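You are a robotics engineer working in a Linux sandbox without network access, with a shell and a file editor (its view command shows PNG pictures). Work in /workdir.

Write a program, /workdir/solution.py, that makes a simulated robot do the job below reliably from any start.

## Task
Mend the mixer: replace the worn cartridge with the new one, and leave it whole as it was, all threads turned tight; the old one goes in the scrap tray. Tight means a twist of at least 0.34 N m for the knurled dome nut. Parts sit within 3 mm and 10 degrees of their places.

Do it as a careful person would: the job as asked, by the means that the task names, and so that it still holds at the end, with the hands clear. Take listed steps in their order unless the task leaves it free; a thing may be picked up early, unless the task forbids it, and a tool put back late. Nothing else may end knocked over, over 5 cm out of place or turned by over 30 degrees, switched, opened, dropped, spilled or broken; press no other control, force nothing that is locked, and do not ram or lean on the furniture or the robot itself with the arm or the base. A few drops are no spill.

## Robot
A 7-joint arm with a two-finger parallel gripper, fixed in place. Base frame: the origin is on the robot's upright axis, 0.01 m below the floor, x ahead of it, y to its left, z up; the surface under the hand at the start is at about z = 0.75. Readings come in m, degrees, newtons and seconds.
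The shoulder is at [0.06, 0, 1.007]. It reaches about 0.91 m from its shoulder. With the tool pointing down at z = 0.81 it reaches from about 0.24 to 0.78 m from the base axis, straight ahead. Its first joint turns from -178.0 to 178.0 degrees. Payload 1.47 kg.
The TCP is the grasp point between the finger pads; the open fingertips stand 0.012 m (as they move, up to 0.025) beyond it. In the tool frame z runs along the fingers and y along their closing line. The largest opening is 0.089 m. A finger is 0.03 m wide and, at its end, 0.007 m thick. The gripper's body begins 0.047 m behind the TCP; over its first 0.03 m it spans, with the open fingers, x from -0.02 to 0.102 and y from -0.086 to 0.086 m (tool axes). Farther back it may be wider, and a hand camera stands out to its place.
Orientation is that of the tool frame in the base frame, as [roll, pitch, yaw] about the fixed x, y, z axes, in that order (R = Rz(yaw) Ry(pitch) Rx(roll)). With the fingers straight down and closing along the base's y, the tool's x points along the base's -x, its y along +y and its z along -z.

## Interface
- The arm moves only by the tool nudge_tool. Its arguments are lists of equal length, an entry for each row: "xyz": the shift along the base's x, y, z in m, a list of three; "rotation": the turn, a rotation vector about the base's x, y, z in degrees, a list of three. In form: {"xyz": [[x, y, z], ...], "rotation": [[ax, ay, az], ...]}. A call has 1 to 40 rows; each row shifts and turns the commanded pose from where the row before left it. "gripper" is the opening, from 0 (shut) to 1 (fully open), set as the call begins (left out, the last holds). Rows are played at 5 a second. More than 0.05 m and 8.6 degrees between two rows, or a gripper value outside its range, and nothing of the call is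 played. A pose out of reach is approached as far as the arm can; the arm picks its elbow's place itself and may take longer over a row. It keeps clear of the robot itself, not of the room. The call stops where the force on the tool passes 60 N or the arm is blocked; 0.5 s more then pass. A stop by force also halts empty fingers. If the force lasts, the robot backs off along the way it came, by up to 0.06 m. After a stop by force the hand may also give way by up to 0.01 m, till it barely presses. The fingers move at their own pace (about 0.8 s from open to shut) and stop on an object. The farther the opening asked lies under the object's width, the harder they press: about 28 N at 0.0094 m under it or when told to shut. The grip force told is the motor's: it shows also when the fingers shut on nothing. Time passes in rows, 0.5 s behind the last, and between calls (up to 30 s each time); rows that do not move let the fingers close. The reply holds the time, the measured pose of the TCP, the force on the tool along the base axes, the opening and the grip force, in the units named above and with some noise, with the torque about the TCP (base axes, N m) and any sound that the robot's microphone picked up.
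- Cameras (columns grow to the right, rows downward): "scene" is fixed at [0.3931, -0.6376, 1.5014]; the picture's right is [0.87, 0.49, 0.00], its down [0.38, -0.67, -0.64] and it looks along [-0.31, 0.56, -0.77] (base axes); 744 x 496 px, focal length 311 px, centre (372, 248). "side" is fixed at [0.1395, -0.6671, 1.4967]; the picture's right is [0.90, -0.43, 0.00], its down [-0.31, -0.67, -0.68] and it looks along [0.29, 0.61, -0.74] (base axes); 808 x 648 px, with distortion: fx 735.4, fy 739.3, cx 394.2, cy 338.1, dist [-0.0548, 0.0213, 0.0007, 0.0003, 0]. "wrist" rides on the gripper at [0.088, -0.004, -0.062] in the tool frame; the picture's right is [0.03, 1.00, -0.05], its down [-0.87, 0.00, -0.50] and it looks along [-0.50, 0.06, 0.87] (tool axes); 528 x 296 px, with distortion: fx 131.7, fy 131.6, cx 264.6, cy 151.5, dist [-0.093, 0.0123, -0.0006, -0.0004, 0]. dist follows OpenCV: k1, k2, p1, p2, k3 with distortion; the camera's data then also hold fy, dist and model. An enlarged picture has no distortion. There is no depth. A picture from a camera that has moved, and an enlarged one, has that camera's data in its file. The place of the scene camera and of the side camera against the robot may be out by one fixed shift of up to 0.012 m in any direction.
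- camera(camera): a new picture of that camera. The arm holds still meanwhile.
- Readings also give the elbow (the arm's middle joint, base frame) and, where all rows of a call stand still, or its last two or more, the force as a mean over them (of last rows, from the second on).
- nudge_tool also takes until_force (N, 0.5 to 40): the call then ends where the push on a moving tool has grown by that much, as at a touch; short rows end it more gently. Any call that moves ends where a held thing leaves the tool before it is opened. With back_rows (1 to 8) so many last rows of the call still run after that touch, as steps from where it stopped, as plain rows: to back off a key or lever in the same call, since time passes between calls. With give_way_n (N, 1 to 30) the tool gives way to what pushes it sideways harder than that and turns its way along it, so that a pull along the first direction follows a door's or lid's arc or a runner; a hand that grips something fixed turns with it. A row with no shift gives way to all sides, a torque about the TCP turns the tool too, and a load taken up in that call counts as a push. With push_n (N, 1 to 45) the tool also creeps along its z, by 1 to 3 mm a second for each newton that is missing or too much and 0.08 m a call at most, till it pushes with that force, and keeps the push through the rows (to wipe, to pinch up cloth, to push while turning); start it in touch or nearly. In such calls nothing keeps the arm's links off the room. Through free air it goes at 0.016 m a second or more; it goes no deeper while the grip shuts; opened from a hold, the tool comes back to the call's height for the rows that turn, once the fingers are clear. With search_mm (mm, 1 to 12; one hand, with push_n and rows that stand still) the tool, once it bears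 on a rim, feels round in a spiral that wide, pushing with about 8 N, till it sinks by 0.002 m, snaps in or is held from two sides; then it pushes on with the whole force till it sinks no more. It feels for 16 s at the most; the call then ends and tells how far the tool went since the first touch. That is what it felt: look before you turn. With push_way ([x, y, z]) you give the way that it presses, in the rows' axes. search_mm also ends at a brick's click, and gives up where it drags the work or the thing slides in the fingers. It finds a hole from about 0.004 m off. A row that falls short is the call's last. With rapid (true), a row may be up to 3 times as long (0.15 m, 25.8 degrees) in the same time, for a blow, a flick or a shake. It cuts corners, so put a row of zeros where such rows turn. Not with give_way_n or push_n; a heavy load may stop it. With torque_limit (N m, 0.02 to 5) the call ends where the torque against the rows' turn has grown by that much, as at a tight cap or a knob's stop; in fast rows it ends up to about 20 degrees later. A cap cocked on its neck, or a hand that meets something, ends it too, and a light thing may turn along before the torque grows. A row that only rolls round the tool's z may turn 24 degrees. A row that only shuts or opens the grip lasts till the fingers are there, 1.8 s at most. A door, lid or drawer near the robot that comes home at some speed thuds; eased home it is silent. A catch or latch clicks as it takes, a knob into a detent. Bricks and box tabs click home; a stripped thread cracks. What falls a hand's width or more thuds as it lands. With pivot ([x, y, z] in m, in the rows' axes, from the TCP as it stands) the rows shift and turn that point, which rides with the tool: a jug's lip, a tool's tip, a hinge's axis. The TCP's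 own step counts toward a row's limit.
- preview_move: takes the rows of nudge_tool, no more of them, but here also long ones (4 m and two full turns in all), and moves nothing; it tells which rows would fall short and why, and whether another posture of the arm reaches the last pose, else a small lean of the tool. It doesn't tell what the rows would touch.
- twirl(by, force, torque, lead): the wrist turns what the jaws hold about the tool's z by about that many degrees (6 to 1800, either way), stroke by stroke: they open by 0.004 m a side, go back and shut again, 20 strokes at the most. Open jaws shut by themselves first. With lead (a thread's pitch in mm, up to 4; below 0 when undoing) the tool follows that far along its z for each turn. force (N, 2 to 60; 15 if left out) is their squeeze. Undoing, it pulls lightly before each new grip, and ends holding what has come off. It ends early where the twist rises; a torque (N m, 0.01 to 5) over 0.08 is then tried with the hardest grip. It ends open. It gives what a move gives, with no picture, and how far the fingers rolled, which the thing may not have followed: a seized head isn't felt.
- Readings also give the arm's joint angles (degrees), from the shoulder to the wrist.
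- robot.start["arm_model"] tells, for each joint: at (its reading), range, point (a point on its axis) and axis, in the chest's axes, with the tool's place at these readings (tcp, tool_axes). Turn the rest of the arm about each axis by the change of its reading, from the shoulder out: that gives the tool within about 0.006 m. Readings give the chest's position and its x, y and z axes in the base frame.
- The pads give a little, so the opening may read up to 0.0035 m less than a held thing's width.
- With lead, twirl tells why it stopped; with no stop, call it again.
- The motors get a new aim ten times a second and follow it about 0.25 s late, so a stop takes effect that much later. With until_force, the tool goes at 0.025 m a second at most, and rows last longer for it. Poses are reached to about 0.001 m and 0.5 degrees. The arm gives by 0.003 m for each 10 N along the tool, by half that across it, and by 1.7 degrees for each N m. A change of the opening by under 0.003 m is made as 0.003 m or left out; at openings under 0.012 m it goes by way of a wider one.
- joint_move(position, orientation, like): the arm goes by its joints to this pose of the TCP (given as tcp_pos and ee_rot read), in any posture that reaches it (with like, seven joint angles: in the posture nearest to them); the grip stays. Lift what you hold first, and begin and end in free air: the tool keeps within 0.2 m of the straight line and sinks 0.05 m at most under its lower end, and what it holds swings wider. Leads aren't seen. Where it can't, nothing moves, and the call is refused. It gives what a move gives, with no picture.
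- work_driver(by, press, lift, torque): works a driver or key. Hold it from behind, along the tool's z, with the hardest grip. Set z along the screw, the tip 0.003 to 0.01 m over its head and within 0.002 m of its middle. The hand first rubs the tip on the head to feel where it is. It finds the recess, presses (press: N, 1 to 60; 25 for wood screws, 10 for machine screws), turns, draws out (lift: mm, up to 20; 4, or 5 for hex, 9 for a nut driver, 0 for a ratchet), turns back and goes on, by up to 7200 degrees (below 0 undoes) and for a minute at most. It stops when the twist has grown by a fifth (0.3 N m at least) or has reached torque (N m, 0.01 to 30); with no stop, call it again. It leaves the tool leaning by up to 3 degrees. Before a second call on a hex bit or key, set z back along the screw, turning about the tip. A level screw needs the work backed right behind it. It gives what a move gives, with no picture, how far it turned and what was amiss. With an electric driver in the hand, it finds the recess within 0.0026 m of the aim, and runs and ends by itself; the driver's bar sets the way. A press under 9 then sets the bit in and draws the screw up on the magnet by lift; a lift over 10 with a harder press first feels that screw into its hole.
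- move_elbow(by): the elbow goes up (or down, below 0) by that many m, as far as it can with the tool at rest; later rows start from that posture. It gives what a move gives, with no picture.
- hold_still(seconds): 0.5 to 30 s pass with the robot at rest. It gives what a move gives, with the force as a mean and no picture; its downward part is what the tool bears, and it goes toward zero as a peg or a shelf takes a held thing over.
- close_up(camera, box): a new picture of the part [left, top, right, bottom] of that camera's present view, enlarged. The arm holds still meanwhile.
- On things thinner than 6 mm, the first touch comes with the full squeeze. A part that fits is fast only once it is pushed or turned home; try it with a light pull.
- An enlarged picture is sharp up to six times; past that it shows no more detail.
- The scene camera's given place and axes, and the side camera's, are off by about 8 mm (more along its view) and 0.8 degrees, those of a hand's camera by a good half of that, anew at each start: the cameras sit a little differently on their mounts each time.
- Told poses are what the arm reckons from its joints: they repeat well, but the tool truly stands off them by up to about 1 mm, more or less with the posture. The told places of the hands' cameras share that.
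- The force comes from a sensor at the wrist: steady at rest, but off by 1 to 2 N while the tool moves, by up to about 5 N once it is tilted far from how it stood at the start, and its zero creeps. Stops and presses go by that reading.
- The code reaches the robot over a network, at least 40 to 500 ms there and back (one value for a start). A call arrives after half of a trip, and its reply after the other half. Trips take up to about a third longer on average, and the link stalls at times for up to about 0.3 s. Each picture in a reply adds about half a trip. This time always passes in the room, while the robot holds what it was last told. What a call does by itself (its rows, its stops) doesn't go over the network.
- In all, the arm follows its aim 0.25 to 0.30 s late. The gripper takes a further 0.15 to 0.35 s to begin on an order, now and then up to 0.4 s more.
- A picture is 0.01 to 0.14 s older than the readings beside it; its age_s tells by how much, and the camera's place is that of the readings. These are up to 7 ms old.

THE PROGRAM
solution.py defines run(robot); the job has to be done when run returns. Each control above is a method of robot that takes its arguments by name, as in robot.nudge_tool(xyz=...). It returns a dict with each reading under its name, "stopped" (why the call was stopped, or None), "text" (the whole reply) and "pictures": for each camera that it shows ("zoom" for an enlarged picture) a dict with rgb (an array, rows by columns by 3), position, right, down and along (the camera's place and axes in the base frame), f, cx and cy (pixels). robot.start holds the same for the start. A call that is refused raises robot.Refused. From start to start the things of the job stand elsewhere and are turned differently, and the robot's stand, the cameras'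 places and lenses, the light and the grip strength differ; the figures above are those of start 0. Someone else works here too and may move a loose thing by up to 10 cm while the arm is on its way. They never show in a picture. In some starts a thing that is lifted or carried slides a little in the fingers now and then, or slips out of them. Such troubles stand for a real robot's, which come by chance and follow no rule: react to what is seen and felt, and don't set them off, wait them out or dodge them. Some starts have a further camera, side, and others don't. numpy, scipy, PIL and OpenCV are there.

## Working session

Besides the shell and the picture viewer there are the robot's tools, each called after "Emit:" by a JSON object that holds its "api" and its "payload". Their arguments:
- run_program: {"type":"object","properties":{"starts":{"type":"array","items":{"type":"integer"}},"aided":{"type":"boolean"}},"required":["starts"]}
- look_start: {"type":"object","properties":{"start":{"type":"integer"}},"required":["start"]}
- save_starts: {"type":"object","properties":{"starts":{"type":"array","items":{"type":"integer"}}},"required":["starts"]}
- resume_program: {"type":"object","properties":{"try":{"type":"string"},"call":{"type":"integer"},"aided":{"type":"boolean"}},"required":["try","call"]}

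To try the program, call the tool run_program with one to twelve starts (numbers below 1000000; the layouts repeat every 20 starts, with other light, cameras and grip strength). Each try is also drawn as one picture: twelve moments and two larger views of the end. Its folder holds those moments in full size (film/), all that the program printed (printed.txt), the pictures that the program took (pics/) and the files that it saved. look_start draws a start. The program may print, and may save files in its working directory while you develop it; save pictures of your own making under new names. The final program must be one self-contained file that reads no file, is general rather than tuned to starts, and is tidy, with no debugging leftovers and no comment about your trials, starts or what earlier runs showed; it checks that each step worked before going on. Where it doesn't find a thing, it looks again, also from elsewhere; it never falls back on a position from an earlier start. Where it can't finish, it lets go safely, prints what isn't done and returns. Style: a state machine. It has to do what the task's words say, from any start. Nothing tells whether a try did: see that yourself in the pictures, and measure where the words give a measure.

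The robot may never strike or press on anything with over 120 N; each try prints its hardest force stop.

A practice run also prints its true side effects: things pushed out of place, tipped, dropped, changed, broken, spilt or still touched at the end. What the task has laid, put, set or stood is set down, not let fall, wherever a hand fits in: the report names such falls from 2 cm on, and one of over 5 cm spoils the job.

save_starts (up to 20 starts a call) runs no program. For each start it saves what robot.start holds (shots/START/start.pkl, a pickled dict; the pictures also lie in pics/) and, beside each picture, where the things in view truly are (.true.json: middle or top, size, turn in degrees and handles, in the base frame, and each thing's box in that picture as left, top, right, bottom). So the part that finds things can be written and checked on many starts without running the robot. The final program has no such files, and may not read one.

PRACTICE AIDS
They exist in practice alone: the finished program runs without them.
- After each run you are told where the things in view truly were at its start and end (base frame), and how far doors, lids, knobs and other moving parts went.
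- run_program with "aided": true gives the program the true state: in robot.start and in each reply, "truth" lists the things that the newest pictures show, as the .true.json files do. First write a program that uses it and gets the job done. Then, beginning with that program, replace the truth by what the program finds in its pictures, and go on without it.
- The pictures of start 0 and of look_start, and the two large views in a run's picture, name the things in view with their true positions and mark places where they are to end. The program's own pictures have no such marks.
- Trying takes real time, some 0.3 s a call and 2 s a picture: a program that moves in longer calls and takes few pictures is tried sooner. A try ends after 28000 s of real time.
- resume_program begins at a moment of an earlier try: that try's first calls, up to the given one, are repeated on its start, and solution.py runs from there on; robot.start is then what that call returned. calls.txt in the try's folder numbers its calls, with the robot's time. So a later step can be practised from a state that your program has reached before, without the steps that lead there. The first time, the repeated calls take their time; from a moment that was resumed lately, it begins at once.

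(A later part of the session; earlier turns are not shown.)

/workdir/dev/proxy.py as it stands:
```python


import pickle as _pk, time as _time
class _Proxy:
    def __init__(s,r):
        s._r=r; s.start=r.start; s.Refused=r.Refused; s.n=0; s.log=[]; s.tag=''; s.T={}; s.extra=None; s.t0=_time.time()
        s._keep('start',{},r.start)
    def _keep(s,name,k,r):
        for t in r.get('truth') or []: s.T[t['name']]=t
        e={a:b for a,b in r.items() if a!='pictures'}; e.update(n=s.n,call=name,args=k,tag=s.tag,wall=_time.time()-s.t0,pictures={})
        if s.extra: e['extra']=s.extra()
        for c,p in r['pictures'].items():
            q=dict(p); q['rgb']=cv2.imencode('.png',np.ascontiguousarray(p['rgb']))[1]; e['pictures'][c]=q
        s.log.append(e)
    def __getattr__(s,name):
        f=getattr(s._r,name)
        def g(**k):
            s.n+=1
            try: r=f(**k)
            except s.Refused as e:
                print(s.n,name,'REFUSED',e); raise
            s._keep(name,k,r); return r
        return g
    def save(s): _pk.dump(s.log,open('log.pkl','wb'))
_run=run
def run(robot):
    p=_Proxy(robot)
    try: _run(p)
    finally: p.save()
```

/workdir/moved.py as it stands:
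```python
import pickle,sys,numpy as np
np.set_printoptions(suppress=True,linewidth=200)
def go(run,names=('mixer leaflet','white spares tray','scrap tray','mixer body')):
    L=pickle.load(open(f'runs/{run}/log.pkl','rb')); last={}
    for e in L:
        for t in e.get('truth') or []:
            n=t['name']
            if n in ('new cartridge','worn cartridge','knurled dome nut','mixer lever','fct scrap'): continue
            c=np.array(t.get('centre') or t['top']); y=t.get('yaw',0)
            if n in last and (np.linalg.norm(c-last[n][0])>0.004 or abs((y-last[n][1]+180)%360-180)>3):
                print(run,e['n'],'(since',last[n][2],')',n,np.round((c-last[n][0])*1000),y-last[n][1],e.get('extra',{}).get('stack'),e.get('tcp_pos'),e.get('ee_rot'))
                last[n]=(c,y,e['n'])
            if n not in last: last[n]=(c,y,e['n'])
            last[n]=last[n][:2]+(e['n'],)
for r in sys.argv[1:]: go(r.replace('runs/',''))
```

```bash
cd /workdir && cp -r src src_033; echo 32; sed -n '/TEST tipped nut/,$p' runs/033_start32/trace.txt | grep "examine\|choose\|feel" | cut -c1-140 | head -12; for s in 24 37; do echo $s; sed -n '/ fit_lever/,$p' runs/033_start$s/trace.txt | grep -v "feel = False\|approach\|find lever" | cut -c1-135 | awk 'NR<=14 || /!!|examine|over seat/'; done
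```

```text
32
 376         examine = True first 0.33 nut m0.46 at [450.6 371.  734.7] h11.4 tilt0 ERR [-0.4 -0.  -0.7] yaw-166 truetilt0
 384       examine = True first 0.51 nut m0.45 at [450.5 371.2 734.7] h0.5 tilt0 ERR [-0.5  0.2 -0.7] yaw-177 truetilt0
 384     choose = 16 of 33 w 51 merit -0.003 clear -0.002 r 0.54 lean 0 off -83
 389       feel = True p[451.4 371.5 774.5] w-83 lean0.2 F[-1.3 -0.4  2.2] T[ 0.06 -0.07  0.01] gap66.0
 398         examine = True first 0.48 nut m0.44 at [450.5 371.2 734.5] h-3.2 tilt0 ERR [-0.5  0.2 -0.8] yaw180 truetilt0
 406       examine = True first 0.49 nut m0.42 at [450.3 371.1 734.4] h-0.2 tilt0 ERR [-0.7  0.1 -0.9] yaw-177 truetilt0
 406     choose = 13 of 33 w 51 merit -0.005 clear -0.002 r 0.54 lean 0 off -144
 411       feel = True p[450.1 371.2 774.7] w-143 lean0.1 F[-0.7 -0.7  1.8] T[-0.03 -0.02 -0.02] gap66.0
 420         examine = True first 0.50 nut m0.45 at [450.5 371.  734.7] h11.1 tilt0 ERR [-0.5  0.  -0.7] yaw-166 truetilt0
 428       examine = True first 0.52 nut m0.42 at [450.7 371.1 734.7] h-0.7 tilt0 ERR [-0.3  0.1 -0.6] yaw-178 truetilt0
 428     choose = 2 of 33 w 51 merit -0.000 clear -0.012 r 0.54 lean 0 off -4
 433       feel = True p[451.1 371.2 801.7] w-4 lean0.1 F[-0.4 -0.   0.4] T[-0.05  0.01  0.01] gap66.0
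24
 535 fit_lever 
 541       examine = True first 0.54 lever m0.56 at [574.4  -2.5 735.2] h-21.9 tilt0 ERR [ 0.6  1.5 -2. ] yaw0 truetilt0
 541     choose = 0 of 21 w 41 merit -0.001 clear 0.027 r 0.51 lean 0 off -22
 548     pull = True p[574.9  -1.7 765.6] w-21 lean0.1 F[-0.1 -0.1 -0.5] T[ 0.05 -0.01  0.  ] gap40.9
 548   fit lever 0.007
 551       find_mixer = mixer m0.48 at [ 518.4 -174.4  737.2] h22.2 tilt0 ERR [0.8 1.5 0. ] yaw0 truetilt0
 553       feel = True p[ 518.1 -174.7  893.7] w44 lean0.2 F[-1.3 -1.6  0.9] T[ 0.01  0.02 -0.01] gap40.9
 554       check_hold = True slide 1.3 lever m0.17 at [ 518.4 -175.4  867.2] h22.6 tilt0 ERR [-0.2  0.3 -2.2] yaw-1 truetilt0
 557       feel = True p[ 520.3 -173.5  896.4] w44 lean0.3 F[-0.2 -0.1  1.1] T[0.02 0.03 0.  ] gap40.9
 558       check_hold = False slide 1.3 lever m0.13 at [ 520.7 -174.2  869.9] h22.6 tilt0 ERR [-0.  -0.5 -2.5] yaw-1 truetilt0
 559     !! fit: the lever has turned in the fingers gap 0.0409 F [-0.1  0.1  0.  -0.   0.  -0. ]
 559 recover 
 559   lay 
 559       choose = 57 of 540 w 48 merit 0.087 clear 0.026 r 0.53 lean 0 off -28
 572       examine = True first 0.56 lever m0.58 at [593.1  34.7 735.2] h-22.9 tilt0 ERR [ 0.6  1.1 -2.1] yaw0 truetilt0
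 585     = over seat 0.6 p[ 518.5 -175.   881. ] w44 lean0.1 F[-0.3  0.   1.2] T[-0.03 -0.01  0.01] gap40.9
37
 482 fit_lever 
 488       examine = True first 0.55 lever m0.50 at [576.3  13.6 746.4] h1.7 tilt0 ERR [ 0.4 -0.4 -0.4] yaw-0 truetilt0
 488     choose = 0 of 21 w 43 merit -0.000 clear 0.022 r 0.52 lean 0 off 0
 495     pull = True p[577.7  13.4 776.5] w1 lean0.0 F[-0.  -0.3 -0. ] T[ 0.05  0.   -0.01] gap42.1
 495   fit lever 0.007
 498       find_mixer = mixer m0.51 at [ 436.1 -152.   747.8] h6.2 tilt0 ERR [0.4 0.4 1. ] yaw0 truetilt0
 500       feel = True p[ 436.5 -151.6  907.5] w29 lean0.2 F[-0.4 -0.2  0.1] T[ 0.04  0.04 -0.01] gap42.1
 501       check_hold = True slide 0.6 lever m0.44 at [ 436.2 -152.2  881.8] h6.8 tilt0 ERR [-0.5 -0.  -0.9] yaw-0 truetilt0
 504       feel = True p[ 438.7 -151.2  910.8] w29 lean0.2 F[-0.2  0.4  1. ] T[-0.09  0.02  0.  ] gap42.1
 505       check_hold = True slide 0.5 lever m0.35 at [ 438.4 -151.8  885.2] h6.8 tilt0 ERR [-0.3 -0.6 -1.4] yaw-0 truetilt0
 508       feel = True p[ 435.5 -151.6  907.4] w29 lean0.3 F[ 3.8  0.5 -1.3] T[-0.05 -0.01 -0.01] gap42.1
 509       check_hold = True slide 0.4 lever m0.43 at [ 435.4 -152.2  881.9] h6.8 tilt0 ERR [-0.4 -0.  -1. ] yaw-0 truetilt0
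 512       feel = True p[ 437.2 -150.3  909.4] w29 lean0.2 F[-0.5 -0.4  0.5] T[-0.05 -0.01  0.  ] gap42.1
 513       check_hold = True slide 0.6 lever m0.40 at [ 437.  -150.9  883.7] h6.8 tilt0 ERR [ 0.3 -0.7 -1.1] yaw-0 truetilt0
 566     !! fit: the lever does not go on gap 0.0421 F [-0.2  0.1 -0.4 -0.   0.   0. ]
 579       examine = True first 0.54 lever m0.52 at [575.   14.6 746.9] h2.0 tilt0 ERR [-0.   0.5  0.1] yaw-0 truetilt0
 612     = over seat 1.2 p[ 435.8 -151.5  895.2] w29 lean0.3 F[ 0.4 -0.5  1.5] T[0.   0.   0.01] gap42.1
```

```bash
cd /workdir && echo 27; grep -B14 "nowhere" runs/033_start27/trace.txt | cut -c1-135; grep -A6 "nowhere" runs/033_start27/trace.txt | grep examine | cut -c1-135; echo 23; python3 moved.py runs/033_start23 | grep -i leaf | cut -c1-170;  grep -B5 "in the way" runs/033_start23/trace.txt | cut -c1-135
```

```text
27
 496       examine = False first 0.30 [0.549 0.353 0.766] m0.10
 506       examine = False first 0.35 [0.581 0.475 0.767] m0.16
 510       examine = False first 0.28 [0.632 0.462 0.766] m0.08
 517       examine = False first 0.55 [0.502 0.169 0.77 ] m0.13
 517     unfold 
 522       examine = False first 0.31 [0.322 0.322 0.765] m0.09
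 529       examine = False first 0.30 [0.551 0.354 0.766] m0.09
 536       examine = False first 0.38 [0.501 0.168 0.767] m0.17
 540       examine = False first 0.28 [0.563 0.231 0.765] m0.14
 544       examine = False first 0.28 [0.512 0.256 0.765] m0.14
 551       examine = False first 0.29 [0.47  0.168 0.766] m0.09
 558       examine = False first 0.30 [0.561 0.153 0.762] m0.07
 567       examine = False first 0.29 [0.493 0.193 0.768] m0.17
 571       examine = False first 0.28 [0.44  0.055 0.768] m0.07
 594     !! find: the nut is nowhere to be seen gap 0.076 F [ 1.5  1.7  1.6 -0.1  0.1 -0.2]
 602         examine = True first 0.42 nut m0.34 at [280.3 552.8 767.3] h139.8 tilt105 ERR [-0.   0.6 -0.1] yaw-44 truetilt105
23
033_start23 384 (since 383 ) mixer leaflet [-1. -4.  0.] 1.0 ['recover'] [0.6268, 0.3057, 0.7746] [-180.0, 27.6, 177.4]
 371 start_nut 
 371   find nut
 377       examine = True first 0.65 nut m0.59 at [637.6 304.1 766.1] h-2.4 tilt179 ERR [-0.6 -0.8 -0.4] yaw-121 truetilt180
 377     choose = 27 of 63 w 50 merit 0.025 clear 0.003 r 0.65 lean 28 off 150
 383       feel = True p[626.8 305.4 775.1] w149 lean27.7 F[-0.3 -0.2  0.9] T[-0.02 -0.02  0.  ] gap64.9
 383     !! approach: something is in the way of the fingers gap 0.0649 F [-0.3 -0.2  0.9 -0.  -0.   0. ]
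```

```bash
cd /workdir && cat mk.sh && wc -l src/*.py
```

```text
#!/bin/sh
# mk.sh [extra files]: dev build with spy + proxy;  mk.sh final: plain build
cd /workdir
if [ "$1" = final ]; then cat src/*.py > solution.py; else cat src/*.py "$@" dev/spy.py dev/proxy.py > solution.py; fi
python3 -c "import solution" && python3 -m pyflakes solution.py 2>/dev/null; wc -l src/*.py | tail -1
  151 src/1_base.py
  183 src/2_arm.py
  128 src/3_view.py
  165 src/4_shape.py
   48 src/5_table.py
  471 src/6_bench.py
  324 src/7_repair.py
 1470 total
```

```bash
cd /workdir && cat src/1_base.py src/2_*.py src/3_*.py
```

```text
"""Mends a mixer tap: lever and nut off, worn cartridge to the scrap tray, new one in, nut and lever back on."""

import copy
import itertools
import math
from collections import Counter
from dataclasses import dataclass

import cv2
import numpy as np
from scipy import ndimage, optimize
from scipy.spatial import ConvexHull
from scipy.spatial.transform import Rotation

UP = np.array([0.0, 0.0, 1.0])
SHOULDER = np.array([0.06, 0.0, 1.007])
ARM_LENGTH = 0.703
HAND_LENGTH = 0.247
FULL_GAP = 0.0888
WRIST_RANGE = 135.0
TABLE_HEIGHT = 0.745
STANDING = 32.0

DOT_SPACING = 0.008
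CAP_TOP = 0.1472
STEM_TOP = 0.1369
KNURL_GRIP = 0.0915
CARTRIDGE_SEAT, NUT_SEAT, LEVER_SEAT = 68.7, 85.0, 118.7
THREAD_PITCH = 0.0015
THREAD_LENGTH = 0.0045
TIGHT = 0.34
HARDEST_PUSH = 52.0

# Ways to hold the mixer down by its nut while that is turned hard: the fingertips' height and the push.
HOLDS = [(0.1085, 26.0), (0.1085, 35.0), (0.098, 14.0)]

# The hand's turn and its offset from the lever's cap for each picture that measures the mixer.
LOOKOUTS = [(0, 0.0, 0.0, 0.14), (0, -0.06, 0.0, 0.11), (0, -0.02, 0.06, 0.055), (0, -0.02, -0.06, 0.05),
            (110, 0.0, 0.0, 0.05), (110, -0.03, 0.0, 0.19), (-110, -0.03, 0.0, 0.19), (-110, 0.0, 0.0, 0.05),
            (0, 0.0, 0.0, 0.05)]

GOOD_MATCH = 0.27
LEVEL = np.eye(6)[[0, 1, 5]]
FREE = np.diag([1.0, 1.0, 1.0, 2.0, 2.0, 2.0])
TILTING = FREE[[0, 1, 3, 4, 5]]


class Setback(Exception):
    """A step did not work, and may be tried again."""


class Lost(Setback):
    """A part was looked for all over the table in vain."""


def require(condition, complaint):
    if not condition:
        raise Setback(complaint)


def wrap(angle):
    return (angle + 180.0) % 360.0 - 180.0


def turn(axes, *angles):
    return Rotation.from_euler(axes, angles if len(axes) > 1 else angles[0], degrees=True).as_matrix()


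def twist(vector):
    return Rotation.from_rotvec(vector, degrees=True).as_matrix()


def unit(vectors):
    return vectors / (np.linalg.norm(vectors, axis=-1, keepdims=True) + 1e-12)


def bearing(vector):
    return math.degrees(math.atan2(vector[1], vector[0]))


def towards(heading):
    return turn("z", heading)[:, 0]


def apart(a, b):
    """The level distance between points."""
    return np.linalg.norm((a - b)[..., :2], axis=-1)


def azimuth(point):
    return bearing(point - SHOULDER)


def at_height(point, z):
    return np.array([point[0], point[1], z])


def polar(angle, radius, z):
    return at_height(SHOULDER, z) + radius * towards(angle)


def square(half, cell):
    """A level grid of shifts."""
    steps = np.arange(-half, half + cell / 2, cell)
    return np.stack(np.meshgrid(steps, steps, [0.0], indexing="ij"), -1)[:, :, 0]


def fingers_down(heading, pitch=0.0, roll=0.0):
    """Tool axes with the fingers down and the camera's side towards the heading."""
    return turn("z", heading) @ np.diag([1.0, -1.0, -1.0]) @ turn("yx", pitch, roll)


def tip_length(gap):
    """How far the fingertips stand beyond the TCP at this opening."""
    return float(np.interp(gap, [0.0, 0.02, 0.034, 0.05, 0.07, FULL_GAP],
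                           [0.0244, 0.0246, 0.0240, 0.0223, 0.0181, 0.0117]))


@dataclass
class Pose:
    """A place and axes; for a thing that was seen, also how well its outline matched."""
    p: np.ndarray
    R: np.ndarray
    match: float = 0.0

    def place(self, points):
        return self.p + points @ self.R.T

    def own(self, points):
        return (points - self.p) @ self.R

    def shifted(self, by):
        return Pose(self.p + by, self.R)

    def inverse(self):
        return Pose(-self.p @ self.R, self.R.T)

    def __matmul__(self, other):
        return Pose(self.place(other.p), self.R @ other.R)

    @property
    def heading(self):
        return bearing(self.R[:, 0])

    @property
    def tilt(self):
        return math.degrees(math.acos(np.clip(self.R[2, 2], -1, 1)))


def best_of(poses):
    return max(poses, key=lambda pose: pose.match)


def overreach(hand):
    """By how much a pose of the hand lies farther out than the arm reaches."""
    wrist = hand.p - HAND_LENGTH * hand.R[:, 2]
    return apart(wrist, SHOULDER) - math.sqrt(ARM_LENGTH ** 2 - (wrist[2] - SHOULDER[2]) ** 2)


def facing(hand):
    """The heading of a hand, whatever its lean."""
    return bearing([hand.R[0, 0] - hand.R[1, 1], hand.R[1, 0] + hand.R[0, 1]])


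def feasible(hand):
    wrist = hand.p - HAND_LENGTH * hand.R[:, 2]
    turned = abs(wrap(facing(hand) - azimuth(wrist)))
    return overreach(hand) < 0 and apart(wrist, SHOULDER) > 0.2 and turned < WRIST_RANGE + 10


def clearance(hand, gap, obstacles):
    """The distance from the fingers, the gripper and the wrist to the nearest of some points; below 0 inside."""
    points = hand.own(obstacles[apart(obstacles, hand.p) < 0.3])[:, None]
    middles = [[0.0, 0.0, -0.012], [0.042, 0.0, -0.077], [0.0, 0.0, -0.19]]
    halves = [[0.015, gap / 2 + 0.015, 0.035], [0.064, 0.086, 0.03], [0.05, 0.06, 0.11]]
    return np.min((np.abs(points - middles) - halves).max(-1), initial=1.0)


def way(start, end, step=0.04):
    """Poses along a straight line, kept within reach and never turning the wrist through its end."""
    angles = []
    for hand in (start, end):
        heading = facing(hand)
        lean = Rotation.from_matrix(fingers_down(heading).T @ hand.R).as_rotvec(degrees=True)
        angles.append(np.r_[azimuth(hand.p) + wrap(heading - azimuth(hand.p)), lean])
    span = angles[1] - angles[0]
    rows = max(np.linalg.norm(end.p - start.p) / step, (abs(span[0]) + np.linalg.norm(span[1:])) / 8.2, 1)
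    nearest = min(0.33, apart(start.p, SHOULDER), apart(end.p, SHOULDER))
    poses = []
    for share in np.linspace(0, 1, math.ceil(rows) + 1)[1:]:
        p, angle = start.p + share * (end.p - start.p), angles[0] + share * span
        hand = Pose(p, fingers_down(angle[0]) @ twist(angle[1:]))
        outward = max(nearest - apart(p, SHOULDER), 0) - max(overreach(hand), 0)
        poses.append(hand.shifted(outward * towards(azimuth(p))))
    longest = np.linalg.norm(np.diff([hand.p for hand in [start] + poses], axis=0), axis=1).max()
    return poses if longest < 0.049 or step < 0.01 else way(start, end, 0.7 * step)


class Arm:
    """Absolute moves, grips and presses on top of nudge_tool.

    hand is the measured pose, spot the one it is meant to have, aim the one that it is told.
    """

    def __init__(self, robot):
        self.robot, self.model = robot, robot.start["arm_model"]
        self.sounds = ""
        self.holding = 0.0
        self.zero = np.zeros(6)
        self._read(robot.start)
        self.aim = self.spot = self.hand

    def _read(self, reply):
        self.hand = Pose(np.array(reply["tcp_pos"], float), turn("xyz", *reply["ee_rot"]))
        self.gap, self.joints = reply["finger_gap"], reply["joint angles"]
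        self.load = np.r_[reply.get("mean force", reply["contact_force"]), reply["wrist_torque"]] - self.zero
        self.stopped = reply["stopped"] or next((key for key in reply if key.startswith("out of reach")), "")
        self.sounds += f" {reply.get('heard', '')}"

    @property
    def snapped(self):
        """Whether a catch was heard to take, and not to let go since."""
        return self.sounds.rfind("snap") > self.sounds.rfind("pop")

    def _play(self, poses, settle=2, **options):
        """Plays the poses; False if the touch or twist that was asked for ended them early."""
        poses = poses + poses[-1:] * settle
        for first in range(0, len(poses), 40):
            xyz, rotation = [], []
            for pose in poses[first:first + 40]:
                xyz.append(np.round(pose.p - self.aim.p, 4).tolist())
                rotation.append(Rotation.from_matrix(pose.R @ self.aim.R.T).as_rotvec(degrees=True).round(2).tolist())
                self.aim = Pose(self.aim.p + xyz[-1], twist(rotation[-1]) @ self.aim.R)
            self._read(self.robot.nudge_tool(xyz=xyz, rotation=rotation, **options))
            if self.stopped:
                self.aim = self.spot = Pose(self.hand.p, self.aim.R if "row's line" in self.stopped else self.hand.R)
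                break
        if self.holding and (self.gap < self.holding / 2 or "left the tool" in self.stopped):
            self.holding = 0.0
            raise Setback("it slipped out of the fingers")
        require(not self.stopped or "asked" in self.stopped, self.stopped)
        return not self.stopped

    def move(self, hand, step=0.04, **options):
        if np.linalg.norm(self.load[:3]) < 1.5:
            self.aim = Pose(self.hand.p, self.aim.R)
        poses = way(self.aim, hand, step)
        self.spot = poses[-1]
        return self._play(poses, **options)

    def back_off(self, by):
        self.move(Pose(self.hand.p - by * self.spot.R[:, 2], self.spot.R), 0.015)

    def tare(self):
        self.zero, self.load = self.zero + self.load, np.zeros(6)

    def feel(self, hand, force=3.0):
        """Creeps from free air towards a pose; True if it touched something on the way."""
        self.tare()
        return not self.move(hand, 0.0025, until_force=force)

    @property
    def contorted(self):
        """Whether the elbow or the wrist has turned over, into a posture that reaches little."""
        return abs(self.joints[2]) > 100 or abs(self.joints[4]) > 110 or self.joints[5] < 10

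    def unfold(self):
        """Goes by the joints to a high pose, with the elbow up and the fingers down."""
        heading = azimuth(self.hand.p)
        self._read(self.robot.joint_move(position=polar(heading, 0.4, 1.12).tolist(), orientation=[180, 0, heading],
                                         like=[heading, 0, 0, 100, 0, 80, 0]))
        self.aim = self.spot = self.hand
        require(not self.stopped, self.stopped)

    @property
    def wrist(self):
        """How far the hand is turned from facing straight out."""
        return wrap(self.spot.heading - azimuth(self.spot.p))

    def roll(self, angle, rate=22.0, rise=0.0, settle=2, **options):
        """Turns about the tool's own axis, anticlockwise as seen from above."""
        self.spot = Pose(self.spot.p, self.spot.R @ turn("z", -angle))
        return self._play([self.aim @ Pose(-share * rise * UP, turn("z", -share * angle))
                           for share in np.linspace(0, 1, int(abs(angle) / rate) + 2)[1:]], settle, **options)

    def rock(self):
        self._play([Pose(self.aim.p, self.aim.R @ turn("z", angle)) for angle in (3, 3, -3, -3, 0, 0)])

    def rest(self):
        self._play([self.aim], 0)

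    def grip(self, gap):
        self.holding = 0.0
        self._play([self.aim], gripper=min(1.0, gap / FULL_GAP))

    def clasp(self, width):
        self.grip(0.0)
        require(max(0.85 * width - 0.004, 0.001) < self.gap < width + 0.005, "the fingers did not shut on it")
        self.holding = self.gap

    def _give(self):
        """How far the hand shifts and turns for each newton that pushes it up."""
        points, axes = np.array(self.model["point"] + [self.model["tcp"]]), np.array(self.model["axis"])
        for i, angle in enumerate(np.subtract(self.joints, self.model["at"])):
            R = twist(axes[i] * angle)
            points[i + 1:] = (points[i + 1:] - points[i]) @ R.T + points[i]
            axes[i + 1:] = axes[i + 1:] @ R.T
        shifts = np.cross(axes, points[-1] - points[:-1])
        bends = 0.0011 * shifts[:, 2]
        return bends @ shifts + 0.0003 * UP, np.degrees(bends @ axes)

    def lean(self, force):
        """One step towards bearing down with a force, aiming off sideways by as much as the arm gives."""
        shift, tilt = self._give()
        more = np.clip(force - self.load[2], -8, 8)
        load = self.load[2] + (more if abs(force) < abs(self.load[2]) else more / 2)
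        aim = at_height(self.spot.p - load * shift, self.aim.p[2] - more * shift[2])
        self._play(way(self.aim, Pose(aim, twist(-load * tilt) @ self.spot.R), 0.002), 3)
        return abs(more) < 1.5

    def press(self, force):
        for _ in range(25):
            if self.lean(force):
                return

    def push(self, force):
        """Presses up to a force, or till something snaps or the arm can give no more, and eases off again."""
        try:
            for _ in range(25):
                if self.lean(force) or self.snapped:
                    break
        except Setback:
            self.rest()
        self.press(1.0)


class View:
    """A picture of the hand's camera, the place that it was taken from and the things that screen it."""

    def __init__(self, picture, fix, hand, gap, screens=()):
        self.picture, self.hand, self.gap, self.screens = picture, hand, gap, screens
        self.edge_maps = {}
        self.rgb = picture["rgb"].astype(np.float32)
        self.size = np.array(self.rgb.shape[1::-1])
        self.f = picture["f"]
        self.mount(fix)

    def mount(self, fix):
        """Corrects the told place by a shift and a turn in the camera's own axes."""
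        told = np.column_stack([self.picture[key] for key in ("right", "down", "along")])
        self.eye = Pose(np.array(self.picture["position"]), told) @ Pose(fix[:3], twist(np.degrees(fix[3:])))

    def shifted(self, by):
        view = copy.copy(self)
        view.eye = self.eye.shifted(by)
        return view

    def project(self, points):
        q = self.eye.own(points)
        q = q[..., :2] / np.maximum(q[..., 2:], 1e-3)
        if self.picture.get("dist") is not None:
            r2 = np.minimum((q ** 2).sum(-1, keepdims=True), 4.0)
            q = q * (1 + r2 * (self.picture["dist"][0] + r2 * self.picture["dist"][1]))
        return self.f * q + [self.picture["cx"], self.picture["cy"]]

    def shows(self, points):
        """Which points lie in the picture and are not behind the hand or a screen."""
        pixels = self.project(points)
        inside = ((pixels > 2) & (pixels < self.size - 3)).all(-1)
        rays = self.eye.p + unit(points - self.eye.p)[..., None, :] * np.linspace(0.06, 0.15, 24)[:, None]
        x, y, z = np.moveaxis(self.hand.own(rays), -1, 0)
        out, back = np.abs(y) - self.gap / 2, tip_length(self.gap) + 0.001 - z
        hand = (np.abs(x) < 0.017) & ((back > 0) & (out > -0.001) & (out < 0.01 + 0.4 * back) | (z < -0.025))
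        nearer = np.linspace(0.06, 0.15, 24) < np.linalg.norm(points - self.eye.p, axis=-1, keepdims=True)
        for shape, pose in self.screens:
            inside &= ~shape.hides(pose.own(self.eye.p), pose.own(points))
        return inside & ~(hand & nearer).any(-1)

    def edges(self, blur):
        """For each pixel a complex number: how much of an edge it is, at twice the angle of its normal."""
        if not self.edge_maps:
            smooth = cv2.GaussianBlur(np.log(self.rgb + 25.0), (0, 0), 0.8)
            slope = cv2.Sobel(smooth, -1, 1, 0) + 1j * cv2.Sobel(smooth, -1, 0, 1)
            slope = 3 * slope - 2 * slope.mean(-1, keepdims=True)
            energy = (np.abs(slope) ** 2).sum(-1)
            floor = 5 * np.median(energy) + 1e-4
            self.edge_maps[0] = (slope ** 2).sum(-1) / (ndimage.maximum_filter(energy, 5) + floor)
        if blur not in self.edge_maps:
            self.edge_maps[blur] = ndimage.gaussian_filter(self.edge_maps[0], blur)
        return self.edge_maps[blur]

    def colours(self, places, cell):
        """The colour seen at each place of a grid."""
        smooth = cv2.GaussianBlur(self.rgb, (0, 0), 0.4 * cell * self.f / abs(self.eye.p[2] - places[0, 0, 2]))
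        return cv2.remap(smooth, self.project(places).astype(np.float32), None, cv2.INTER_LINEAR,
                         borderValue=(np.nan,) * 3)


class Camera:
    """The hand's camera. lean is how far the hand has to pitch for it to see a little beyond straight down."""

    def __init__(self, robot, arm):
        self.robot, self.arm = robot, arm
        self.fix = np.zeros(6)
        self.whole = self.wide()
        rays = np.array([arm.hand.R @ turn("y", angle) @ UP for angle in range(-10, 10)])
        self.lean = float(np.sum(~self.whole.shows(self.whole.eye.p + rays)))

    def wide(self):
        return View(self.robot.camera(camera="wrist")["pictures"]["wrist"], self.fix, self.arm.hand, self.arm.gap)

    def close(self, point, radius, screens=()):
        around = point + radius * np.vstack([np.eye(3), -np.eye(3)])
        pixels = self.whole.project(self.whole.hand.place(self.arm.hand.own(around)))
        low = np.clip(pixels.min(0), 0, self.whole.size - 30)
        high = np.clip(pixels.max(0), low + 30, self.whole.size)
        reply = self.robot.close_up(camera="wrist", box=[int(v) for v in (*low, *high)])
        return View(reply["pictures"]["zoom"], self.fix, self.arm.hand, self.arm.gap, screens)


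def redness(colours):
    return np.log((colours[..., 0] + 12.0) / (colours[..., 1] + 12.0))


def blueness(colours):
    return np.log((colours[..., 2] + 12.0) / (colours[..., :2].mean(-1) + 12.0))


def find_dots(view, middle, half, cell):
    """The red and the blue dot of the lever's cap as seen on the level plane through a point, or None."""
    places = middle + square(half, cell)
    colours = view.colours(places, cell)
    tints, spots = (redness(colours), blueness(colours)), []
    for tint in tints:
        ring = [ndimage.shift(tint, DOT_SPACING * 0.55 / cell * towards(a)[:2], order=1, cval=np.nan)
                for a in range(0, 360, 45)]
        spots.append(np.nan_to_num(cv2.GaussianBlur(tint - np.max(ring, 0), (0, 0), 0.0006 / cell)))
    peaks = [map(tuple, np.argwhere((spot == ndimage.maximum_filter(spot, round(0.006 / cell))) & (spot > 0.22)))
             for spot in spots]
    pairs = [(red, blue) for red, blue in itertools.product(*peaks)
             if 0.7 < apart(places[red], places[blue]) / DOT_SPACING < 1.45]
    if not pairs:
        return None
    dots = []
    for peak, tint in zip(max(pairs, key=lambda pair: min(spots[0][pair[0]], spots[1][pair[1]])), tints):
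        near = apart(places, places[peak]) < 0.5 * DOT_SPACING
        weight = np.clip((tint[near] - tint[peak]) / (tint[peak] - np.nanpercentile(tint[near], 30)) + 0.7, 0, 0.4)
        dots.append(np.average(places[near], 0, np.nan_to_num(weight)))
    return np.array(dots)


def triangulate(views, pixels, guess):
    """The camera's fix and the dots' places that make all their sightings agree, and the misfit left."""
    def misfit(x):
        errors, dots = [x[:3] / 0.005, x[3:6] / 0.008], x[6:].reshape(2, 3)
        for view, seen in zip(views, pixels):
            view.mount(x[:6])
            errors.append((view.project(dots) - seen).ravel() / view.f * np.linalg.norm(view.eye.p - dots[0]) / 0.0002)
        return np.concatenate(errors)

    result = optimize.least_squares(misfit, np.r_[np.zeros(6), guess.ravel()], x_scale=0.001)
    return result.x[:6], result.x[6:].reshape(2, 3), 0.0002 * np.abs(result.fun[6:]).max()
```

```bash
cd /workdir && cat src/4_*.py src/5_*.py
```

```text
def along(a, b, spacing):
    count = max(1, round(np.linalg.norm(b - a) / spacing))
    return a + (b - a) * ((np.arange(count) + 0.5) / count)[:, None]


class Turned:
    """A solid of revolution, from its section as (radius, height) corners in mm, anticlockwise."""

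    def __init__(self, section, lift=0.0):
        self.section = np.array(section, float) + [0.0, lift]
        halves = [np.int32(np.round(4 * (self.section * [side, 1] + [40, 5]))) for side in (1, -1)]
        self.mask = cv2.erode(cv2.fillPoly(np.zeros((700, 320), np.uint8), halves, 1), np.ones((5, 5)))

    def contains(self, q):
        cells = 4 * np.stack([q[..., 2] + 5, np.hypot(q[..., 0], q[..., 1]) + 40])
        return ndimage.map_coordinates(self.mask, cells, order=0) > 0

    def edges(self):
        """Bits of edge: a point, its direction and the normals of the two faces that meet there."""
        corners = np.insert(self.section, 1, 0.0, axis=1)
        ends = np.roll(corners, -1, axis=0)
        normals = unit(np.cross([0.0, 1.0, 0.0], ends - corners))
        for i, (corner, end) in enumerate(zip(corners, ends)):
            for angle in np.linspace(0, 360, round(2.5 * corner[0]), endpoint=False):
                yield np.array([corner, [0, 1, 0], normals[i - 1], normals[i]]) @ turn("z", angle)
            facets = [normals[i] @ turn("z", side) for side in (-5, 5)]
            for point, angle in itertools.product(along(corner, end, 2.5), range(0, 360, 10)):
                yield np.array([point, unit(end - corner), *facets]) @ turn("z", angle)


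class Block:
    """A convex solid round some boxes, each given by its x, y and z values in mm."""

    def __init__(self, *boxes, lift=0.0, spacing=2.5):
        self.hull = ConvexHull([corner + lift * UP for box in boxes for corner in itertools.product(*box)])
        self.faces = np.unique(self.hull.equations.round(6), axis=0)
        self.spacing = spacing

    def contains(self, q):
        return (q @ self.faces[:, :3].T + self.faces[:, 3] < -0.5).all(-1)

    def edges(self):
        hull = self.hull
        for i, others in enumerate(hull.neighbors):
            for j in others[others > i]:
                normals = hull.equations[[i, j], :3]
                if normals[0] @ normals[1] < 0.9999:
                    a, b = hull.points[np.intersect1d(hull.simplices[i], hull.simplices[j])]
                    for point in along(a, b, self.spacing):
                        yield np.array([point, unit(b - a), *normals])


def body_solids():
    return [Block(((-90.7, 44.7), (-85.5, 85.5), (0, 16.5)), spacing=6),
            Block(((-28.5, 28.5), (-77.7, 77.7), (16.5, 26.7)), spacing=6),
            Turned([(0, 26.7), (27, 26.7), (27, 84.3), (20.3, 84.3), (20.3, 92), (18.2, 92), (18.2, 67), (0, 67)])]


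def cartridge_solids(lift=0.0):
    return [Turned([(0, 0), (17.5, 0), (17.5, 36.3), (12, 36.3), (12, 45), (0, 45)], lift),
            Block(((-4.5, 4.5), (-4.5, 4.5), (45, 67.2)), lift=lift, spacing=1.5)]


def nut_solids(lift=0.0):
    return [Turned([(21.5, 0), (26, 0), (26, 21), (25.2, 25.5), (23.4, 29), (21.5, 30.8), (18, 32), (12.5, 32),
                    (12.5, 22), (21.5, 22)], lift)]


def lever_solids(lift=0.0):
    return [Turned([(0, 0), (21, 0), (21, 21), (16, 28.3), (0, 28.3)], lift),
            Block(([-14], (-12, 12), (18.1, 23.6)), ([-82], (-10, 10), (28.3, 33.8)),
                  ([-85], (-4.8, 4.8), (28.7, 34.2)), lift=lift)]


def rim_solids(length, width, height):
    x, y = length / 2, width / 2
    return [Block((*wall, (0, height))) for side in (-1, 1)
            for wall in (((side * x, side * (x - 3)), (-y, y)), ((-x, x), (side * y, side * (y - 3))))]


class Shape:
    """A thing made of solids. Its z runs up its axis, its x away from the spout, handle or rib."""

    def __init__(self, solids, scale):
        self.solids, self.mm = solids, 0.001 * scale
        bits = np.array([bit for solid in solids for bit in solid.edges()])
        self.points, self.directions, self.normals = bits[:, 0] * self.mm, bits[:, 1], bits[:, 2:]
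        self.sharp = self.normals.prod(1).sum(1) < 0.87
        self.middle = (self.points.min(0) + self.points.max(0)) / 2
        self.radius = np.linalg.norm(self.points - self.middle, axis=1).max()

    def hides(self, eye, points):
        steps = np.geomspace(1.0, 160.0, 30)[:, None]
        rays = points[..., None, :] / self.mm + unit(eye - points)[..., None, :] * steps
        return np.any([solid.contains(rays) for solid in self.solids], (0, -1))

    def outline(self, eye):
        """Which bits of edge can be seen from a point in the thing's own axes."""
        sides = (self.normals * (eye - self.points)[:, None]).sum(-1) > 0
        shown = np.flatnonzero(sides.any(1) & (self.sharp | ~sides.all(1)))
        return shown[~self.hides(eye, self.points[shown])]

    def in_sight(self, view, pose):
        return view.shows(pose.place(self.points[::10])).mean() > 0.55

    def resting(self, place, R):
        """Its pose with these axes, its middle over a place and its lowest point at that height."""
        return Pose(place - at_height(R @ self.middle, (self.points @ R[2]).min()), R)

    def agreement(self, view, pose, bits, blur, shifts=np.zeros(3)):
        """How well the picture's edges run along these bits of edge, for each shift.

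        The bits are grouped by the way that they face, and a group with no support pulls the whole down.
        """
        points = pose.place(self.points[bits])
        pixels = view.project(points) @ [1, 1j]
        normals = 1j * (view.project(points + 0.001 * self.directions[bits] @ pose.R.T) @ [1, 1j] - pixels)
        outward = pixels - view.project(pose.place(self.middle)) @ [1, 1j]
        sides = np.angle(normals * np.sign((normals * outward.conj()).real))
        groups = np.abs(normals)[:, None] * np.cos(sides[:, None] - np.arange(8) * np.pi / 4).clip(0) ** 4
        cells = np.moveaxis(view.project(points + shifts[..., None, :])[..., ::-1], -1, 0)
        found = (ndimage.map_coordinates(view.edges(blur), cells, order=1) * np.exp(-2j * sides)).real
        sizes = groups.sum(0) + 1.0
        support = (found @ groups / sizes).clip(0) + 0.05
        return np.exp(np.log(support) @ np.sqrt(sizes) / np.sqrt(sizes).sum()) - 0.05

    def scan(self, view, guesses, shifts, cell):
        """Each guess with the shift that makes it match best; the best first."""
        found, shifts = [], shifts.reshape(-1, 3)
        for guess in guesses:
            bits = self.outline(guess.own(view.eye.p))
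            blur = math.ceil(0.35 * cell * view.f / np.linalg.norm(view.eye.p - guesses[0].p))
            match = self.agreement(view, guess, bits[np.linspace(0, len(bits) - 1, 140, dtype=int)], blur, shifts)
            found.append(Pose(guess.p + shifts[match.argmax()], guess.R, match.max()))
        return sorted(found, key=lambda pose: -pose.match)

    def refine(self, views, pose, freedom):
        """The nearby pose that matches best; each row of freedom is one step's shift (mm) and turn (degrees)."""
        def moved(x):
            R = twist(x @ freedom[:, 3:]) @ pose.R
            return Pose(pose.place(self.middle) + 0.001 * x @ freedom[:, :3] - R @ self.middle, R)

        def matches(trial):
            return [self.agreement(view, trial, bits, blur) for view, bits in zip(views, outlines)]

        for blur in (3, 1, 0):
            outlines = [self.outline(pose.own(view.eye.p)) for view in views]
            outlines = [bits[view.shows(pose.place(self.points[bits]))] for view, bits in zip(views, outlines)]
            simplex = np.eye(len(freedom) + 1, len(freedom), -1) * 0.3 * (1 + blur)
            pose = moved(optimize.minimize(lambda x: -np.mean(matches(moved(x))), simplex[0], method="Nelder-Mead",
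                                           options={"initial_simplex": simplex, "xatol": 0.03, "fatol": 1.0}).x)
        return Pose(pose.p, pose.R, min(matches(pose)))

    def reconcile(self, views, pose):
        """The nearby pose that matches several views best, each of which may be off by a millimetre or two."""
        pose = self.refine(views, pose, FREE)
        seen = np.array([self.refine([view], pose, FREE[:2]).place(self.middle) for view in views])
        sights = unit(seen - [view.eye.p for view in views])
        across = np.eye(3) - sights[:, None] * sights[:, :, None]
        middle = np.linalg.solve(across.sum(0), np.einsum("vij,vj->i", across, seen))
        misses = np.einsum("vij,vj->vi", across, middle - seen).clip(-0.002, 0.002)
        return self.refine([view.shifted(miss) for view, miss in zip(views, misses)],
                           pose.shifted(middle - pose.place(self.middle)), FREE)


class Table:
    """A plan of the table from wide views: where it is bare, where tall things stand, where a colour shows."""

    CELL = 0.003

    def __init__(self, views, mixer):
        middle, away = mixer.p, unit(mixer.R[:, 0] + towards(azimuth(mixer.p)))
        self.views, self.z = views, middle[2]
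        self.places = middle + square(0.66, self.CELL)
        self.reach = apart(self.places, SHOULDER)
        near = (apart(self.places, middle) < 0.3) & (self.reach > apart(middle, SHOULDER) - 0.1)
        covered = np.ones_like(near)
        for plan in self._plans(0.0):
            plan = np.log(plan + 90.0)
            plan -= np.nanmedian(plan[near], 0)
            hue = plan - plan.mean(-1, keepdims=True)
            slope = np.linalg.norm(np.gradient(plan + 2 * hue, axis=(0, 1)), axis=(0, -1))
            patches, _ = ndimage.label(self._depth((np.linalg.norm(hue, axis=-1) < 0.1) & (slope < 0.085)) > 0.015)
            wide = (patches > 0) & (np.bincount(patches.ravel(), near.ravel())[patches] * self.CELL ** 2 > 0.008)
            covered &= self._depth(~wide) > 0.018
        self.room = self._depth(~self._bulk(covered, 0.01))
        beyond = ((self.places - middle) @ away > 0) & (self.reach > 0.5) & (apart(self.places, middle) > 0.08)
        tall = self._depth(~(self._bulk(covered, 0.08) & beyond)) < 0.03
        behind = sum(0.01 * ndimage.shift(tall, away[:2] * far / self.CELL, order=0)
                     for far in np.arange(0.03, 0.17, 0.01))
        tops = self.places + 2.0 * behind[..., None] * UP
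        self.obstacles = tops[::3, ::3][(tall & (behind > 0))[::3, ::3]]

    def _plans(self, height):
        places = self.places + height * UP
        return [np.where(view.shows(places)[..., None], view.colours(places, self.CELL), np.nan) for view in self.views]

    def _depth(self, mask):
        return ndimage.distance_transform_edt(mask) * self.CELL

    def _bulk(self, mask, radius):
        """The parts of a mask that a disc of this radius fits into."""
        return self._depth(self._depth(mask) < radius) <= radius

    def patches(self, tint, size, height):
        """The three places within reach where two views agree best on a patch of this tint and size."""
        shown = [np.nan_to_num(tint(plan)).clip(0) for plan in self._plans(height)]
        inner, outer = (ndimage.gaussian_filter(shown, np.array([0, k, k]) * size / self.CELL) for k in (0.3, 0.8))
        clear = np.sort(inner - outer, 0)[-2] * (self.reach > 0.27) * (self.reach < 0.78)
        peaks = clear == ndimage.maximum_filter(clear, 50)
        return list(self.places[peaks][np.argsort(-clear[peaks])[:3]])
```

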